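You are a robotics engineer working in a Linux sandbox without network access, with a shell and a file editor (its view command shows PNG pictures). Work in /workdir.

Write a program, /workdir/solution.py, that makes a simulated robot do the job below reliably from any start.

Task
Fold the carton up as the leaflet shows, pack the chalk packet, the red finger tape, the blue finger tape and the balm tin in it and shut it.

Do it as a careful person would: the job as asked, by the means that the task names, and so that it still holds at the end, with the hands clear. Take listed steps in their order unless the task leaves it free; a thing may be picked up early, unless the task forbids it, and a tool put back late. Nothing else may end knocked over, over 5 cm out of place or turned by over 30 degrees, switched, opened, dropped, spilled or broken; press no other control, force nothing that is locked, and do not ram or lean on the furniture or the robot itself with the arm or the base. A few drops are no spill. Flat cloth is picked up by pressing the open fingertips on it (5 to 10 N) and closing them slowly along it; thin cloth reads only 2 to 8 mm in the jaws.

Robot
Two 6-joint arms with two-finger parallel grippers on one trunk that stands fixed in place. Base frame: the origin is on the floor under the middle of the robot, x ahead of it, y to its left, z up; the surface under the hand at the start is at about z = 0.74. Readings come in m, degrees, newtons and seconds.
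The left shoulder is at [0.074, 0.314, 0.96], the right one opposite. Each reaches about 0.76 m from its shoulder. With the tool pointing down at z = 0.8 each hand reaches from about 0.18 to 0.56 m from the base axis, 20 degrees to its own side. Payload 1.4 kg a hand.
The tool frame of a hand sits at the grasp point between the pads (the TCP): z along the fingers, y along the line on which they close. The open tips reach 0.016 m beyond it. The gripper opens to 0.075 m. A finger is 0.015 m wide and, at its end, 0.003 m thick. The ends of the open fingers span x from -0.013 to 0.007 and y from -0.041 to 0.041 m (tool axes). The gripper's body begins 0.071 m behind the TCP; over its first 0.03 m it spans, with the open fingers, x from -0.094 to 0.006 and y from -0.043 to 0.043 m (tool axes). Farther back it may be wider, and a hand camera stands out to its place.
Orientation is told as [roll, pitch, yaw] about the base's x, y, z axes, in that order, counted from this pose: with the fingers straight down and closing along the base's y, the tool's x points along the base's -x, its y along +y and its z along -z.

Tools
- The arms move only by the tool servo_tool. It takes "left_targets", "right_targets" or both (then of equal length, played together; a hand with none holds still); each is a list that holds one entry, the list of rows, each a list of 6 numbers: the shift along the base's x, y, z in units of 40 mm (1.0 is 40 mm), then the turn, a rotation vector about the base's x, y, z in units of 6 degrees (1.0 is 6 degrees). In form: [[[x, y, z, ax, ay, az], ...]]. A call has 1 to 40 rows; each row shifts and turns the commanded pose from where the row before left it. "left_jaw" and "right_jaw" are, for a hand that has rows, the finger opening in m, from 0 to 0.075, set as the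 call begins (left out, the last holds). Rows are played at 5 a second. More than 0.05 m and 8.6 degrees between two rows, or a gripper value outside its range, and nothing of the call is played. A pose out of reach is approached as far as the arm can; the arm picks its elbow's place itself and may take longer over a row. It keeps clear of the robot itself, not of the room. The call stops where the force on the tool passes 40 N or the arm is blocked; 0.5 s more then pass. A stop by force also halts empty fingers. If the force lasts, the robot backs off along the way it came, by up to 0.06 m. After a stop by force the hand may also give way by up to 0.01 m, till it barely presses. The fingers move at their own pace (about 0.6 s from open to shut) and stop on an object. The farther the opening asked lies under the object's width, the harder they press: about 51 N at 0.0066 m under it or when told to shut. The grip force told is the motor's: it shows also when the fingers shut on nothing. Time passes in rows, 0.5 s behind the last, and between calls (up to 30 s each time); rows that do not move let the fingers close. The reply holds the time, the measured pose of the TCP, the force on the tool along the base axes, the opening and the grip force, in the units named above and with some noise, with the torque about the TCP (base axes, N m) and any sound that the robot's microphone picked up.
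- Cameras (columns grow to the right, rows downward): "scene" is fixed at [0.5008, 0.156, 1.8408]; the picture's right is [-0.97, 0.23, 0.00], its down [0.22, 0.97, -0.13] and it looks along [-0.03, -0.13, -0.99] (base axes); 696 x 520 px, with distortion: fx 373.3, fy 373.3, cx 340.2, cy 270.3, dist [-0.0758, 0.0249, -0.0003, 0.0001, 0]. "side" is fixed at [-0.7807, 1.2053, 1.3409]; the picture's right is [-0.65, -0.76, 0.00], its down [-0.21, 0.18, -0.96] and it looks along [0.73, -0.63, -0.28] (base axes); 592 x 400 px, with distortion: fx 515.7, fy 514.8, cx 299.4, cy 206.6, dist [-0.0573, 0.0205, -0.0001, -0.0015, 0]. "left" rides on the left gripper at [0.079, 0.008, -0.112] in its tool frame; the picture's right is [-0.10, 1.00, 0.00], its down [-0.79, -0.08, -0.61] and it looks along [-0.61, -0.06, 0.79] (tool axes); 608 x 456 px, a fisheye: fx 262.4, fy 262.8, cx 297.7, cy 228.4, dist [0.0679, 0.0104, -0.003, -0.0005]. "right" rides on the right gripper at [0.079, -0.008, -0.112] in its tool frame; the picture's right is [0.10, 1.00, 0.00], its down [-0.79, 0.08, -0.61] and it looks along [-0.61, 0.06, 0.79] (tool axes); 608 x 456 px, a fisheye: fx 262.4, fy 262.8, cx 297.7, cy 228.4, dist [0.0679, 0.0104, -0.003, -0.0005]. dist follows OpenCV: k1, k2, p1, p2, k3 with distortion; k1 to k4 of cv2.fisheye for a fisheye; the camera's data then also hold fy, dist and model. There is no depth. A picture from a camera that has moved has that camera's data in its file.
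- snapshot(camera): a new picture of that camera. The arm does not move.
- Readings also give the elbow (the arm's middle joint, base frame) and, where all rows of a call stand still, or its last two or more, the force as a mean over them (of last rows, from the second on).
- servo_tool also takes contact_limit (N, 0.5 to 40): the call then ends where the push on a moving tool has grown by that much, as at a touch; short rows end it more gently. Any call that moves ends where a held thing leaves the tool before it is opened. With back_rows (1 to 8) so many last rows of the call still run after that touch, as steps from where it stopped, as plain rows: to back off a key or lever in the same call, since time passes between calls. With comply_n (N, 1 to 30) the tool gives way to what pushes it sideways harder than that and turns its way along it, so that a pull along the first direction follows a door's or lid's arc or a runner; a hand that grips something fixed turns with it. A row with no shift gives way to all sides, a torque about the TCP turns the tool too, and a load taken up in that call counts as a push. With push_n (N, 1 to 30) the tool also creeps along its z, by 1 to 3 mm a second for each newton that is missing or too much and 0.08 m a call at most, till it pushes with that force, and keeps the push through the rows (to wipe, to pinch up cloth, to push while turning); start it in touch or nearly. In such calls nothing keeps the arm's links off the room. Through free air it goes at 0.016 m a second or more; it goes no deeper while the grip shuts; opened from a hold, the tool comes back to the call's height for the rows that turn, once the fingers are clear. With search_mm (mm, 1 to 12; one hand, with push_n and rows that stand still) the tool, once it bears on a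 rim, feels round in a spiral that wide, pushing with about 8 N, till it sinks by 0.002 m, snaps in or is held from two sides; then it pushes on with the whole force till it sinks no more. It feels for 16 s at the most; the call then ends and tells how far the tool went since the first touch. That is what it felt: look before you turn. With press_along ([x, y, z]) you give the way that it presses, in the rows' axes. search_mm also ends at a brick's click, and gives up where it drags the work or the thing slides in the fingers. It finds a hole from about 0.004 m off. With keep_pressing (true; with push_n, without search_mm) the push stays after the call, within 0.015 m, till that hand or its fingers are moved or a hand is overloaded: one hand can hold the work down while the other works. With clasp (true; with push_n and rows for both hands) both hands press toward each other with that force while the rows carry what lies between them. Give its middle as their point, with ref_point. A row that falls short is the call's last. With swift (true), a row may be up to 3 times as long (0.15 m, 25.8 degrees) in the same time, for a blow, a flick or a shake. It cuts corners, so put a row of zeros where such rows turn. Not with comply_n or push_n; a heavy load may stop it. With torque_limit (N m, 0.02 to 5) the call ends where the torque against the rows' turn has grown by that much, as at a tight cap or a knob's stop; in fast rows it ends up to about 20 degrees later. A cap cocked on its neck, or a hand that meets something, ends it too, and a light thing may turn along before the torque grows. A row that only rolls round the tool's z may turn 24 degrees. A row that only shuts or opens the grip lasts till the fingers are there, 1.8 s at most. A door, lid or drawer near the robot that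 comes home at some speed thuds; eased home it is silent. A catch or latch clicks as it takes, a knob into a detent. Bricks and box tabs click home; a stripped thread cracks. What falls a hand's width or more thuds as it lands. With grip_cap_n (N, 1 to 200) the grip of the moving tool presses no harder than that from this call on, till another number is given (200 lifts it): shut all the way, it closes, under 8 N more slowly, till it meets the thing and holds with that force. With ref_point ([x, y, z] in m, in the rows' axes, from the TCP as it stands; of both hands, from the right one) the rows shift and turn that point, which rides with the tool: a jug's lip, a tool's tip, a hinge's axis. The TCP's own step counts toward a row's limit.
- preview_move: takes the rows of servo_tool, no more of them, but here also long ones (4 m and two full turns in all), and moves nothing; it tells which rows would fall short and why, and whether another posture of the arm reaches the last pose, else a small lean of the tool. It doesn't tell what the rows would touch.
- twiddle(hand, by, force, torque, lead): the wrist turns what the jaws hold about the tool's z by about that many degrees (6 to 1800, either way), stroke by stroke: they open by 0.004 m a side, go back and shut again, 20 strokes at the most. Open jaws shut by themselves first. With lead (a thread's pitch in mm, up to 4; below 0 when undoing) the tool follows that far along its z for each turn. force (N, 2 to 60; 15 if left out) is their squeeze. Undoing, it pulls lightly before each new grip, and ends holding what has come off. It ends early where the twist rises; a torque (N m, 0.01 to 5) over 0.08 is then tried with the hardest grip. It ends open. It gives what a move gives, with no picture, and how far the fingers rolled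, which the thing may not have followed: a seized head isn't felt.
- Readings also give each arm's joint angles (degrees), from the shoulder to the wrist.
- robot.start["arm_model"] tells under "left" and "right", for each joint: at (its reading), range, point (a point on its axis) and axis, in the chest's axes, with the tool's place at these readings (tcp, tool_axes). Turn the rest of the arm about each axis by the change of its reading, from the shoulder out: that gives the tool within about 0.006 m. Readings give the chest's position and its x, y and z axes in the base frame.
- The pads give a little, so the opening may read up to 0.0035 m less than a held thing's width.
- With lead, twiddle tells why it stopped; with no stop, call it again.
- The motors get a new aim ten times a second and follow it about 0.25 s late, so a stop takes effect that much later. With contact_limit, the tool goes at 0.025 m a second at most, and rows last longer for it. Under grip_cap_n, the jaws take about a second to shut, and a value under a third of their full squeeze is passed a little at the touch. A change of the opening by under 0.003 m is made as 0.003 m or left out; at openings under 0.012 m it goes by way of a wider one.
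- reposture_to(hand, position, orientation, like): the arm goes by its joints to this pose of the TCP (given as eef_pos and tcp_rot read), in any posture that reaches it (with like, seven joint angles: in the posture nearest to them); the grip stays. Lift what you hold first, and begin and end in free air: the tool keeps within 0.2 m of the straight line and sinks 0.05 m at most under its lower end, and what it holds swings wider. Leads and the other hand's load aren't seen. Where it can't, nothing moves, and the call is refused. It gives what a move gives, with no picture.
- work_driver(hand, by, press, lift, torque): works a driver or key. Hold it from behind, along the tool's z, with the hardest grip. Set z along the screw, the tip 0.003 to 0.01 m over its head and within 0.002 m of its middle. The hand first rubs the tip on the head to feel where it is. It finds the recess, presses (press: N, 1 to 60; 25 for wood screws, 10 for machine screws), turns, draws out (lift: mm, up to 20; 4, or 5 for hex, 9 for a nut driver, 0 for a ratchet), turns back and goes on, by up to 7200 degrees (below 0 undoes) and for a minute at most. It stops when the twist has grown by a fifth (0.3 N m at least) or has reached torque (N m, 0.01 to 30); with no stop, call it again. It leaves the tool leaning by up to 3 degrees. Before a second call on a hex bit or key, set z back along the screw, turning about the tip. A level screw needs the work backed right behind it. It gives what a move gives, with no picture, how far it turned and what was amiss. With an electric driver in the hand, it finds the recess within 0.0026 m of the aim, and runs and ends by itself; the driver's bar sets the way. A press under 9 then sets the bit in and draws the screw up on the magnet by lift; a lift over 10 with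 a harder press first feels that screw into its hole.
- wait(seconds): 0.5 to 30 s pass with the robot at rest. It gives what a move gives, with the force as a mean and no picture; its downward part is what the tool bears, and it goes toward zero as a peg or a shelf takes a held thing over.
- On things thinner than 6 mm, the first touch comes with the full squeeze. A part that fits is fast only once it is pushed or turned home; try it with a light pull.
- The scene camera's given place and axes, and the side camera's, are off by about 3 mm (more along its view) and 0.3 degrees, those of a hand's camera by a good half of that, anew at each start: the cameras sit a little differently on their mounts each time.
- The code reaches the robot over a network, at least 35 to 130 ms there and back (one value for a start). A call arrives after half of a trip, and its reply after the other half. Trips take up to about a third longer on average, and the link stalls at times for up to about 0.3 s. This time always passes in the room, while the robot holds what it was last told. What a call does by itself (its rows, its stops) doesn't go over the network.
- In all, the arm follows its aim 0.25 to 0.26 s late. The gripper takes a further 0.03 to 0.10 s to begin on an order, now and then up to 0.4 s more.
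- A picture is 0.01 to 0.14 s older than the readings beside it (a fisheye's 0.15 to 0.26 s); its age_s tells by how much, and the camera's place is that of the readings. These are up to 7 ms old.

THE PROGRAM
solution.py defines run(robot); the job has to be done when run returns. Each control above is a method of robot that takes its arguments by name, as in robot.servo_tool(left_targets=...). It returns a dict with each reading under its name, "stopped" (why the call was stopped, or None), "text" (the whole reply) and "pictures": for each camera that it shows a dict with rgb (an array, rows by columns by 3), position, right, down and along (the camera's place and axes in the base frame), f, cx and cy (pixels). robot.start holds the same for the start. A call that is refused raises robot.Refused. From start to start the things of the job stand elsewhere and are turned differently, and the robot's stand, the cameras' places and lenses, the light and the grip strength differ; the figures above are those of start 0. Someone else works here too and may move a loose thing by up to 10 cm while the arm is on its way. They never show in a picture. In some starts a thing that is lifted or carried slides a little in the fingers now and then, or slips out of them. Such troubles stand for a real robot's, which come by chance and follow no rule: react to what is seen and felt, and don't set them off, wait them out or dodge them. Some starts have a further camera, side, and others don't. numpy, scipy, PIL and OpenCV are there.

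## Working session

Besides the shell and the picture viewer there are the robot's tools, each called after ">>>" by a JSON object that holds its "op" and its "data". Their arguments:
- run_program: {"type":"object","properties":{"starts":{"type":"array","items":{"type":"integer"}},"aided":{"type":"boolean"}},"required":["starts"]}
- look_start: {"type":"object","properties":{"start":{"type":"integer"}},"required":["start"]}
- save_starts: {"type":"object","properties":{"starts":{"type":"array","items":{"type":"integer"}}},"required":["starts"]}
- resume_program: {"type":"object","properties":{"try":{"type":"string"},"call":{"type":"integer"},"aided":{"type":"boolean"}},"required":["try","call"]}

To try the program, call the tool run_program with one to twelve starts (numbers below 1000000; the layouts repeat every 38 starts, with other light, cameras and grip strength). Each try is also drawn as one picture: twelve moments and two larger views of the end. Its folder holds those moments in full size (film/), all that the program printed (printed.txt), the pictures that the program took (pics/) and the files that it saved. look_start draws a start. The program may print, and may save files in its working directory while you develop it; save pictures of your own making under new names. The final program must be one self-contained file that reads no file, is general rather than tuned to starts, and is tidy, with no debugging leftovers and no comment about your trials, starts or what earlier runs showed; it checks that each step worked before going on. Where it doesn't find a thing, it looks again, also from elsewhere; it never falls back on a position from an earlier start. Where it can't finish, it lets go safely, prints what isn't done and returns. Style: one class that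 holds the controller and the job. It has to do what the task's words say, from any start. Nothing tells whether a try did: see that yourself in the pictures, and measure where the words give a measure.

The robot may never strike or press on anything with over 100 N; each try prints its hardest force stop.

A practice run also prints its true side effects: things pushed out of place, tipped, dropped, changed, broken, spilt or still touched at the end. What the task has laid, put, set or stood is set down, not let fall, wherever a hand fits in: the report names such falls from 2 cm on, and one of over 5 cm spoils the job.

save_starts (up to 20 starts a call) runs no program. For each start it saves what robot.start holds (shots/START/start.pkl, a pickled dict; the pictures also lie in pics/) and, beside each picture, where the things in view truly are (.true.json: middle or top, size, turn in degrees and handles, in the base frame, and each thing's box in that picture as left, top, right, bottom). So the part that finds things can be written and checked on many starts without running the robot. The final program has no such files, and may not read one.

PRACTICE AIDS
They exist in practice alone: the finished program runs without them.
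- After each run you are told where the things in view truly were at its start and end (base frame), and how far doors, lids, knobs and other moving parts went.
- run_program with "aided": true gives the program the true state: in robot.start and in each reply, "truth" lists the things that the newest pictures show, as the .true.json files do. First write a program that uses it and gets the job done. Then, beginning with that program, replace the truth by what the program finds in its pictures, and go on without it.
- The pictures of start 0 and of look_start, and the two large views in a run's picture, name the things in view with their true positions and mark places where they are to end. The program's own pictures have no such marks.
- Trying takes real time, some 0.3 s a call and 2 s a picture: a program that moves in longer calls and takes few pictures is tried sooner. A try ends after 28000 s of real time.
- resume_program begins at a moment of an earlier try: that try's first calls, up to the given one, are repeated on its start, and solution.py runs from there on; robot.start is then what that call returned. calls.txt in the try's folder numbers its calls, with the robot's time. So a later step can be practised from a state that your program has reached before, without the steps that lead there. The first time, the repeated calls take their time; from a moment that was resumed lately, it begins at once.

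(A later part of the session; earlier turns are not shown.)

```bash
cd /workdir && ls && wc -l src/*.py x_prim.py devtail.py
```

```text
__pycache__
build.py
cal23.pkl
cal24.pkl
cam.py
core.py
ctl.py
dev.py
devtail.py
e1.py
edge.py
fit0.py
go.sh
kin.py
last.sh
lg.sh
m1.png
m2.png
mont.py
off.py
old
pics
runs
shots
solution.py
src
start0
summ.py
t1.py
tab.py
x_prim.py
z23left.npy
z23right.npy
   77 src/a_head.py
   11 src/b_class.py
  239 src/c_arm.py
  266 x_prim.py
   46 devtail.py
  639 total
```

```bash
cd /workdir && cat src/a_head.py src/b_class.py src/c_arm.py
```

```text
"""Folds a flat mailer carton, packs four small things into it and shuts it."""
import re
from collections import namedtuple
from types import SimpleNamespace

import cv2
import numpy as np
from scipy.ndimage import map_coordinates
from scipy.optimize import least_squares
from scipy.spatial.transform import Rotation

HANDS = ("left", "right")
X, Y, UP = np.eye(3)
TABLE = 0.74
TIP = np.array([0, 0, 0.016])          # the fingertips, in the tool frame
JAW = 0.075                            # the widest opening
DOWN = np.diag([-1.0, 1.0, -1.0])      # the tool's axes at roll = pitch = yaw = 0

# The arms: which of the told joints move, and how these give way.
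JOINTS = [0, 1, 3, 4, 5, 6]
STIFFNESS = np.array([80.0, 80, 80, 10, 10, 10])               # N m / rad
FRICTION = np.radians([0.4, 1.35, 1.2, 1.05, 0.8, 0.58])       # lag behind the command
FLEX = np.radians([0.12, 0.08, 0.15, 0.55, 0.55, 0.55])        # unread bend per N m
GRIPPER_CORNERS = np.array([[-0.044, 0.075, -0.09], [-0.044, -0.075, -0.09], [0.1, 0, -0.12]])
CHEST_FRONT, CHEST_MARGIN = 0.15, 0.01
LINK_MASS = np.array([1.3, 1.0, 0.45, 0.4, 0.7])
# Likely size of an arm's errors: joint zeros, sag, base shift and tilt, link lengths, tool.
ARM_ERROR = np.r_[np.radians([2] * 6), np.radians([0.1, 0.2, 0.5, 0.5]), [0.004] * 3,
                  np.radians([0.4] * 2), [0.006] * 2, [0.002] * 3]

# A point of a path: the tool's `spot` is `at` a place, the tool has the axes `turn`
# and pushes there with `force`.
Way = namedtuple("Way", "at turn force spot", defaults=(np.zeros(3), TIP))


class Fault(Exception):
    """A step did not go as planned."""


def sin(degrees):
    return np.sin(np.radians(degrees))


def cos(degrees):
    return np.cos(np.radians(degrees))


def unit(vector):
    return np.asarray(vector, float) / np.linalg.norm(vector)


def spin(vector):
    """The rotation matrix of a rotation vector."""
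    return Rotation.from_rotvec(vector).as_matrix()


def about(axis, degrees):
    return spin(unit(axis) * np.radians(degrees))


def between(a, b):
    """The rotation vector that turns the axes a into the axes b."""
    return Rotation.from_matrix(b @ a.T).as_rotvec()


def square(matrix):
    """The nearest rotation matrix."""
    u, _, v = np.linalg.svd(matrix)
    return u @ v


def tool_axes(fingers, camera_side):
    """Tool axes from the way the fingers point and the side that the camera is on."""
    z = unit(fingers)
    x = unit(camera_side - z * (z @ camera_side))
    return np.stack([x, np.cross(z, x), z], 1)


class CartonPacker:
    """The controller and the job."""

    def __init__(self, robot):
        self.robot, self.now = robot, robot.start
        self.arms = {hand: self.make_arm(hand) for hand in HANDS}
        self.lost = set()       # hands whose commanded pose the robot has changed by itself
        for hand in HANDS:
            self.take_over(hand)

    # ------------------------------------------------------------------ the arms

    def make_arm(self, hand):
        start = self.robot.start
        model = start["arm_model"][hand]
        origin, chest = np.array(start["chest position"]), np.array(start["chest axes"]).T
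        return SimpleNamespace(
            zero=np.radians(model["at"])[JOINTS], limits=np.radians(model["range"])[JOINTS],
            points=np.array(model["point"])[JOINTS] @ chest.T + origin,
            axes=np.array([unit(chest @ model["axis"][j]) for j in JOINTS]),
            tcp=chest @ model["tcp"] + origin, turn=square(chest @ np.array(model["tool_axes"]).T),
            error=np.zeros(len(ARM_ERROR)))

    def chain(self, hand, q):
        """By the told model: TCP, tool axes, Jacobian, and the joints' places and axes."""
        arm = self.arms[hand]
        turn, shift, points, axes = np.eye(3), np.zeros(3), [], []
        for point, axis, step in zip(arm.points, arm.axes, spin(arm.axes * (q - arm.zero)[:, None])):
            points.append(turn @ point + shift)
            axes.append(turn @ axis)
            shift = shift + turn @ (point - step @ point)
            turn = turn @ step
        tcp, points, axes = turn @ arm.tcp + shift, np.array(points), np.array(axes)
        return tcp, turn @ arm.turn, np.vstack([np.cross(axes, tcp - points).T, axes.T]), points, axes

    def true_pose(self, hand, q, error=None):
        """Where the tool truly is when the joints read q."""
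        e = self.arms[hand].error if error is None else error
        tcp, turn, _, points, axes = self.chain(hand, q)
        centres = np.vstack([(points[1:4] + points[2:5]) / 2, points[4], tcp + turn @ [-0.044, 0, -0.1]])
        mass = np.cumsum(LINK_MASS[::-1])[::-1]
        moment = np.cumsum((centres * LINK_MASS[:, None])[::-1], 0)[::-1] - mass[:, None] * points[1:]
        weight = (axes[1:] * np.cross(moment, -9.81 * UP)).sum(1)[:4] - [9, 5, 0.5, 0]
        tcp, turn, _, points, _ = self.chain(hand, q + e[:6] + np.r_[0, e[6:10] * weight, 0])
        tcp = tcp + e[15:17] @ (points[2:4] - points[1:3]) + turn @ e[17:20]
        tilt = spin(np.r_[e[13:15], 0])
        return points[0] + tilt @ (tcp - points[0]) + e[10:13], tilt @ turn

    def solve(self, hand, tcp, turn, q):
        """The joint readings near q that truly give this pose, or None if it is out of reach."""
        limits = self.arms[hand].limits
        for _ in range(50):
            here, axes = self.true_pose(hand, q)
            miss = np.r_[tcp - here, 0.2 * between(axes, turn)]
            if np.linalg.norm(miss) < 2e-4:
                return q
            jacobian = self.chain(hand, q)[2] * np.repeat([1, 0.2], 3)[:, None]
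            step = np.linalg.solve(jacobian.T @ jacobian + 1e-5 * np.eye(6), jacobian.T @ miss)
            q = np.clip(q + step * min(1, 0.4 / np.abs(step).max()), limits[:, 0] + 0.05, limits[:, 1] - 0.05)
        return None

    def posture(self, hand, way):
        """The usual, elbow-up joint angles for a point of a path, or None."""
        foot = self.arms[hand].points[0]
        heading = np.arctan2(way.at[1] - foot[1], way.at[0] - foot[0])
        first = self.arms[hand].axes[0, 2] * heading
        return self.solve(hand, way.at - way.turn @ way.spot, way.turn,
                          np.r_[first, np.radians([30, 100, 30, 90, 0])])

    def comfortable(self, hand, ways):
        """Whether the arm can follow the ways, clear of its limits and of the robot itself."""
        arm, q, rows = self.arms[hand], self.posture(hand, ways[0]), []
        tcp, turn = self.chain(hand, arm.command)[:2]
        for way in ways:
            q = None if q is None else self.solve(hand, way.at - way.turn @ way.spot, way.turn, q)
            if q is None or q[2] < np.radians(45):
                return False
            command = q + way.force @ self.lever(hand, q, way.spot) * (1 / STIFFNESS + FLEX)
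            to, axes = self.chain(hand, command)[:2]
            to = to - CHEST_MARGIN * X * (to[0] < 0.35)
            if (np.minimum(command - arm.limits[:, 0], arm.limits[:, 1] - command).min() < np.radians(4)
                    or (to + GRIPPER_CORNERS @ axes.T)[:, 0].min() < CHEST_FRONT):
                return False
            rows.append(np.r_[(to - tcp) / 0.04, np.degrees(between(turn, axes)) / 6].tolist())
            tcp, turn = to, axes
        return "would fall" not in self.call("preview_move", **{hand + "_targets": [rows]})["text"]

    def choose(self, hand, plans):
        """The first of the plans (each a list of ways) that suits the arm."""
        for ways in plans:
            if self.comfortable(hand, ways):
                return ways
        raise Fault(f"the {hand} hand cannot reach the work")

    def joints(self, hand):
        """The joint readings, sharpened by the finer reading of the tool's pose."""
        q = np.radians(self.now[hand + "_joint angles"])[JOINTS]
        tcp, turn, jacobian, _, _ = self.chain(hand, q)
        read = Rotation.from_euler("xyz", self.now[hand + "_tcp_rot"], degrees=True).as_matrix() @ DOWN
        miss = np.r_[self.now[hand + "_eef_pos"] - tcp, between(turn, read)]
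        return q + np.clip(0.5 * np.linalg.lstsq(jacobian, miss, rcond=1e-2)[0], -0.002, 0.002)

    def load(self, hand):
        """The joint torques that go into pushing on something."""
        arm = self.arms[hand]
        return STIFFNESS * (arm.command - self.joints(hand) - FRICTION * arm.heading)

    def pose(self, hand):
        return self.true_pose(hand, self.joints(hand) - FLEX * self.load(hand))

    def place_of(self, hand, spot=TIP):
        tcp, turn = self.pose(hand)
        return tcp + turn @ spot

    def lever(self, hand, q, spot):
        """The Jacobian of a spot of the tool."""
        _, turn, jacobian, _, _ = self.chain(hand, q)
        return jacobian[:3] + np.cross(jacobian[3:].T, turn @ spot).T

    def push(self, hand, spot=TIP):
        """The force with which the spot pushes, told mostly by the joints with least friction."""
        weight = 1 / (FRICTION * STIFFNESS)
        lever = self.lever(hand, self.joints(hand), spot)
        return np.linalg.lstsq(lever.T * weight[:, None], self.load(hand) * weight, rcond=None)[0]

    def aim(self, hand, spot=TIP):
        """The last point of the hand's path."""
        tcp, turn = self.true_pose(hand, self.arms[hand].goal)
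        return Way(tcp + turn @ spot, turn, self.arms[hand].force, spot)

    def width(self, hand):
        return self.now[hand + "_width"]

    def call(self, control, **arguments):
        reply = getattr(self.robot, control)(**arguments)
        if "left_eef_pos" in reply:
            self.now = reply
        return reply

    def take_over(self, hand):
        """Plan on from where the arm reads, as the robot does after a stop."""
        arm = self.arms[hand]
        arm.goal = arm.command = self.joints(hand)
        arm.heading, arm.force, arm.spot = np.zeros(6), np.zeros(3), TIP

    def line(self, hand, ways, step, degrees):
        """Rows (joints, force, spot) along straight lines through the ways."""
        q, last, rows = self.arms[hand].goal, self.aim(hand, ways[0].spot), []
        for way in ways:
            turn = between(last.turn, way.turn)
            count = int(np.ceil(max(np.linalg.norm(way.at - last.at) / step, 1e-3,
                                    np.degrees(np.linalg.norm(turn)) / degrees,
                                    np.linalg.norm(way.force - last.force) / 3)))
            for part in np.arange(1, count + 1) / count:
                at, force, spot = (last[k] + part * (way[k] - last[k]) for k in (0, 2, 3))
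                axes = spin(turn * part) @ last.turn
                q = self.solve(hand, at - axes @ spot, axes, q)
                if q is None:
                    raise Fault(f"the {hand} hand cannot reach {at.round(3)}")
                rows.append(np.r_[q, force, spot])
            last = way
        return rows

    def move(self, paths, step=0.02, degrees=5, jaws=None, cap=None):
        """Move one hand or both along their ways, by at most `step` and `degrees` a row."""
        self.play({hand: self.line(hand, [ways] if isinstance(ways, Way) else ways, step, degrees)
                   for hand, ways in paths.items()}, jaws, cap)

    def grip(self, hand, opening, cap=None, rows=5):
        arm = self.arms[hand]
        self.play({hand: [np.r_[arm.goal, arm.force, arm.spot]] * rows}, {hand: opening}, cap, ease=False)

    def play(self, plans, jaws=None, cap=None, ease=True):
        """Play planned rows; the command leads them by what friction and the push will take."""
        commands, ends = {}, {}
        longest = max(len(plan) for plan in plans.values())
        ramp = np.arange(longest + 3 if ease and longest > 1 else longest)
        pace = np.minimum(1, np.minimum((ramp + 1) / 2.5, (len(ramp) - ramp) / 4)) if ease else ramp * 0 + 1
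        for hand, plan in plans.items():
            arm = self.arms[hand]
            plan = np.array([np.r_[arm.goal, arm.force, arm.spot]] + list(plan))
            along = np.cumsum(pace) / pace.sum() * (len(plan) - 1)
            plan = np.stack([np.interp(along, np.arange(len(plan)), column) for column in plan.T], 1)
            goal, heading, commands[hand] = arm.goal, arm.heading, []
            for q, force, spot in zip(plan[:, :6], plan[:, 6:9], plan[:, 9:]):
                heading, goal = np.clip(heading + (q - goal) / np.radians(0.15), -1, 1), q
                command = q + FRICTION * heading + force @ self.lever(hand, q, spot) * (1 / STIFFNESS + FLEX)
                commands[hand].append(np.clip(command, arm.limits[:, 0] + 0.02, arm.limits[:, 1] - 0.02))
            ends[hand] = dict(goal=goal, heading=heading, force=force, spot=spot)
        extras = {hand + "_jaw": float(np.clip(opening, 0, JAW)) for hand, opening in (jaws or {}).items()}
        self.send(commands, dict(extras, grip_cap_n=cap) if cap else extras)
        for hand, end in ends.items():
            vars(self.arms[hand]).update(end)

    def rows(self, hand, commands):
        """The rows of servo_tool that lead through these commanded joint angles."""
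        poses = [self.chain(hand, q)[:2] for q in [self.arms[hand].command, *commands]]
        return np.array([np.r_[(b[0] - a[0]) / 0.04, np.degrees(between(a[1], b[1])) / 6]
                         for a, b in zip(poses, poses[1:])])

    def send(self, commands, extras):
        """Send commanded joint angles to the robot, as many at a time as it takes."""
        hands = list(commands)
        todo = np.array(list(commands.values()))
        while todo.shape[1]:
            rows = np.array([self.rows(hand, part) for hand, part in zip(hands, todo)])
            size = np.maximum(np.linalg.norm(rows[..., :3], axis=2) / 1.2, np.linalg.norm(rows[..., 3:], axis=2) / 1.4)
            split = size.max(0).astype(int) + 1
            count = np.searchsorted(np.cumsum(split), 40, side="right")
            rows = np.repeat(rows[:, :count] / split[:count, None], split[:count], axis=1)
            order = {hand + "_targets": [part.tolist()] for hand, part in zip(hands, rows)}
            if np.abs(rows).max() > 1e-6 and "would fall" in self.call("preview_move", **order)["text"]:
                raise Fault("a move would fall short")
            stopped = self.call("servo_tool", **order, **extras)["stopped"]
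            if not stopped:
                for hand, part in zip(hands, todo):
                    self.arms[hand].command = part[count - 1]
                todo = todo[:, count:]
                continue
            if "held thing left" not in stopped:
                self.lost |= set(HANDS)
                raise Fault(stopped)
            # Card that slides between the fingers stops both arms where they are: carry on from there.
            todo = todo[:, np.searchsorted(np.cumsum(split), int(re.search(r"row (\d+)", stopped)[1])):]
            todo = np.array([todo[hands.index(hand)] if hand in hands else
                             np.tile(self.arms[hand].command, (todo.shape[1], 1)) for hand in HANDS])
            hands = list(HANDS)
            for hand in HANDS:
                self.arms[hand].command = self.joints(hand)

    def find_command(self, hand):
        """After a stop, tell the robot anew, in free air, which pose the hand is commanded to."""
        tcp, turn = self.chain(hand, self.arms[hand].command)[:2]
        angles = Rotation.from_matrix(turn @ DOWN.T).as_euler("xyz", degrees=True)
        self.call("reposture_to", hand=hand, position=tcp.tolist(), orientation=angles.tolist(),
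                  like=list(self.now[hand + "_joint angles"]))
        self.lost.discard(hand)

    def lead(self, hand, steps, force, most, slack=0.006):
        """Push something along the steps, (way, direction), with whatever force it turns out to take."""
        for way, direction in steps:
            for _ in range(4):
                self.move({hand: way._replace(force=way.force + force * direction)}, step=0.01)
                lag = (way.at - self.place_of(hand, way.spot)) @ direction
                give = (direction @ self.lever(hand, self.arms[hand].goal, way.spot)) ** 2 @ (1 / STIFFNESS + FLEX)
                spent, force = force == most, np.clip(force + 0.7 * lag / give, 0, most)
                if lag < slack or spent:
                    break
        return force
```

```bash
cd /workdir && cat devtail.py go.sh build.py lg.sh last.sh
```

```text
import pickle, os, glob, traceback
np.set_printoptions(precision=3,suppress=True,linewidth=200)
class Dev(CartonPacker):
    def __init__(s,robot,res=None):
        s.f=open('log.txt','w'); s.k=0; s.truth=robot.start.get('truth') or []; s.quiet=False; s.ang={}
        if res:
            d=glob.glob(f'/workdir/runs/{res[0]:03d}_*')[0]; s.__dict__.update(pickle.load(open(f'{d}/st_{res[1]}.pkl','rb'))); s.robot=robot
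        else: super().__init__(robot)
    def log(s,*a): print(s.k,*a,file=s.f,flush=True)
    def mark(s,name):
        s.log('#### stage',name); pickle.dump({k:v for k,v in vars(s).items() if k not in('robot','f')},open(f'st_{name}.pkl','wb'))
    def call(s,control,**a):
        s.k+=1; r=super().call(control,**a)
        print(s.k,control,r['text'],file=open('texts.txt','a'))
        if control=='preview_move' and 'would fall' in r['text']: s.log('!! SHORT',r['text'][:160])
        if control=='servo_tool':
            if r['stopped']: s.log('!! STOP',r['stopped'])
            for l in r['text'].split('\n'):
                if any(w in l for w in('sound','heard','click','thud')): s.log('   SOUND',l[-150:])
        if control=='snapshot':
            c=a['camera']; cv2.imwrite(f'p{s.k:04d}{c[:2]}.png',r['pictures'][c]['rgb'][...,::-1]); s.truth=r.get('truth') or []
            pickle.dump(dict(c=c,pic=r['pictures'][c],truth=s.truth,pose={h:s.pose(h) for h in HANDS},q={h:s.joints(h)-FLEX*s.load(h) for h in HANDS},now={k:v for k,v in r.items() if k not in('pictures','truth','text')}),open(f'p{s.k:04d}{c[:2]}.pkl','wb'))
            s.ang.update({t['name'][7:]:t['now'] for t in s.truth if 'now' in t})
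            s.log('   ',c,' '.join(f"{''.join(w[0] for w in t['name'].split()[1:])}={t['now']:.0f}" for t in s.truth if 'now' in t and abs(t['now'])>.5),*[(t['centre'],t['yaw'],t['tilt']) for t in s.truth if t['name']=='carton'])
        return r
    def play(s,plans,*a,**k):
        super().play(plans,*a,**k)
        if s.quiet: return
        for h in plans:
            t=s.arms[h].spot; w=s.aim(h,t); p=s.place_of(h,t)
            s.log(h[0],(p*1e3).round(),'err',((p-w.at)*1e3).round(1),'dr',np.degrees(between(w.turn,s.pose(h)[1])).round(),'F',s.push(h,t).round(),'w',round(s.width(h)*1e3,1),'g',s.now[h+'_gripper_force'])
    def peek(s,c='scene'):
        s.call('snapshot',camera=c)
        for t in s.truth:
            if t['name']=='carton': s.origin=np.r_[t['centre'][:2],TABLE]; s.frame=about(UP,t['yaw'])
    def at(s,x,y,z=0): return s.origin+s.frame@[x,y,z]
def stages(robot,L,res=None,seed=23):
    c=Dev(robot,res); on=True
    if not res and seed is not None:
        for h in HANDS: c.arms[h].error=np.load(f'/workdir/z{seed}{h}.npy')
    try:
        for f in L:
            on=on or f.__name__==res[1]
            if on: c.mark(f.__name__); f(c)
        c.mark('end')
    except Exception as x: c.log('EXC',[(f.name,f.lineno) for f in traceback.extract_tb(x.__traceback__)],repr(x)); c.call('snapshot',camera='scene')
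#!/bin/bash
# go.sh "f1,f2" RUN STAGE
cd /workdir; cat x_prim.py > e1.py
if [ -n "$2" ]; then echo "def run(robot): stages(robot,[$1],res=($2,'$3'))" >> e1.py; grep "#### stage $3\$" runs/$(printf %03d $2)_*/log.txt; else echo "def run(robot): stages(robot,[$1])" >> e1.py; fi
python3 build.py e1.py
# python3 build.py [experiment file]  -> solution.py (with dev tail when an experiment is given)
import sys,glob
s=''.join(open(f).read() for f in sorted(glob.glob('/workdir/src/*.py')))
open('/workdir/core.py','w').write(s)
if len(sys.argv)>1: s+='\n\n'+open('/workdir/devtail.py').read()+'\n'+open(sys.argv[1]).read()
open('/workdir/solution.py','w').write(s)
compile(s,'solution.py','exec')
#!/bin/bash
# lg.sh nLines [pattern to drop]
cd /workdir; D=$(ls -d runs/*|tail -1); echo $D
sed -E 's/ (wt|iw|fw|ls|rs|lfe|rfe)=(88|89|90|91)//g; s/, 0.74[12]\]//; s/\. +/ /g; s/\.\]/]/g; s/\[ +/[/g; s/ +/ /g; s/-0 /0 /g; s/-0\]/0]/g' $D/log.txt | grep -v -E "${2:-zzzz}" | cut -c1-150 | tail -n $1
#!/bin/bash
cd /workdir; D=$(ls -d runs/*|tail -1); echo $D; tail -n ${3:-80} $D/log.txt; F=$(ls $D/p[0-9]*.png 2>/dev/null| tail -n ${1:-12}); [ -n "$F" ] && python3 mont.py m1.png ${4:-4} ${2:-.6} $F
```

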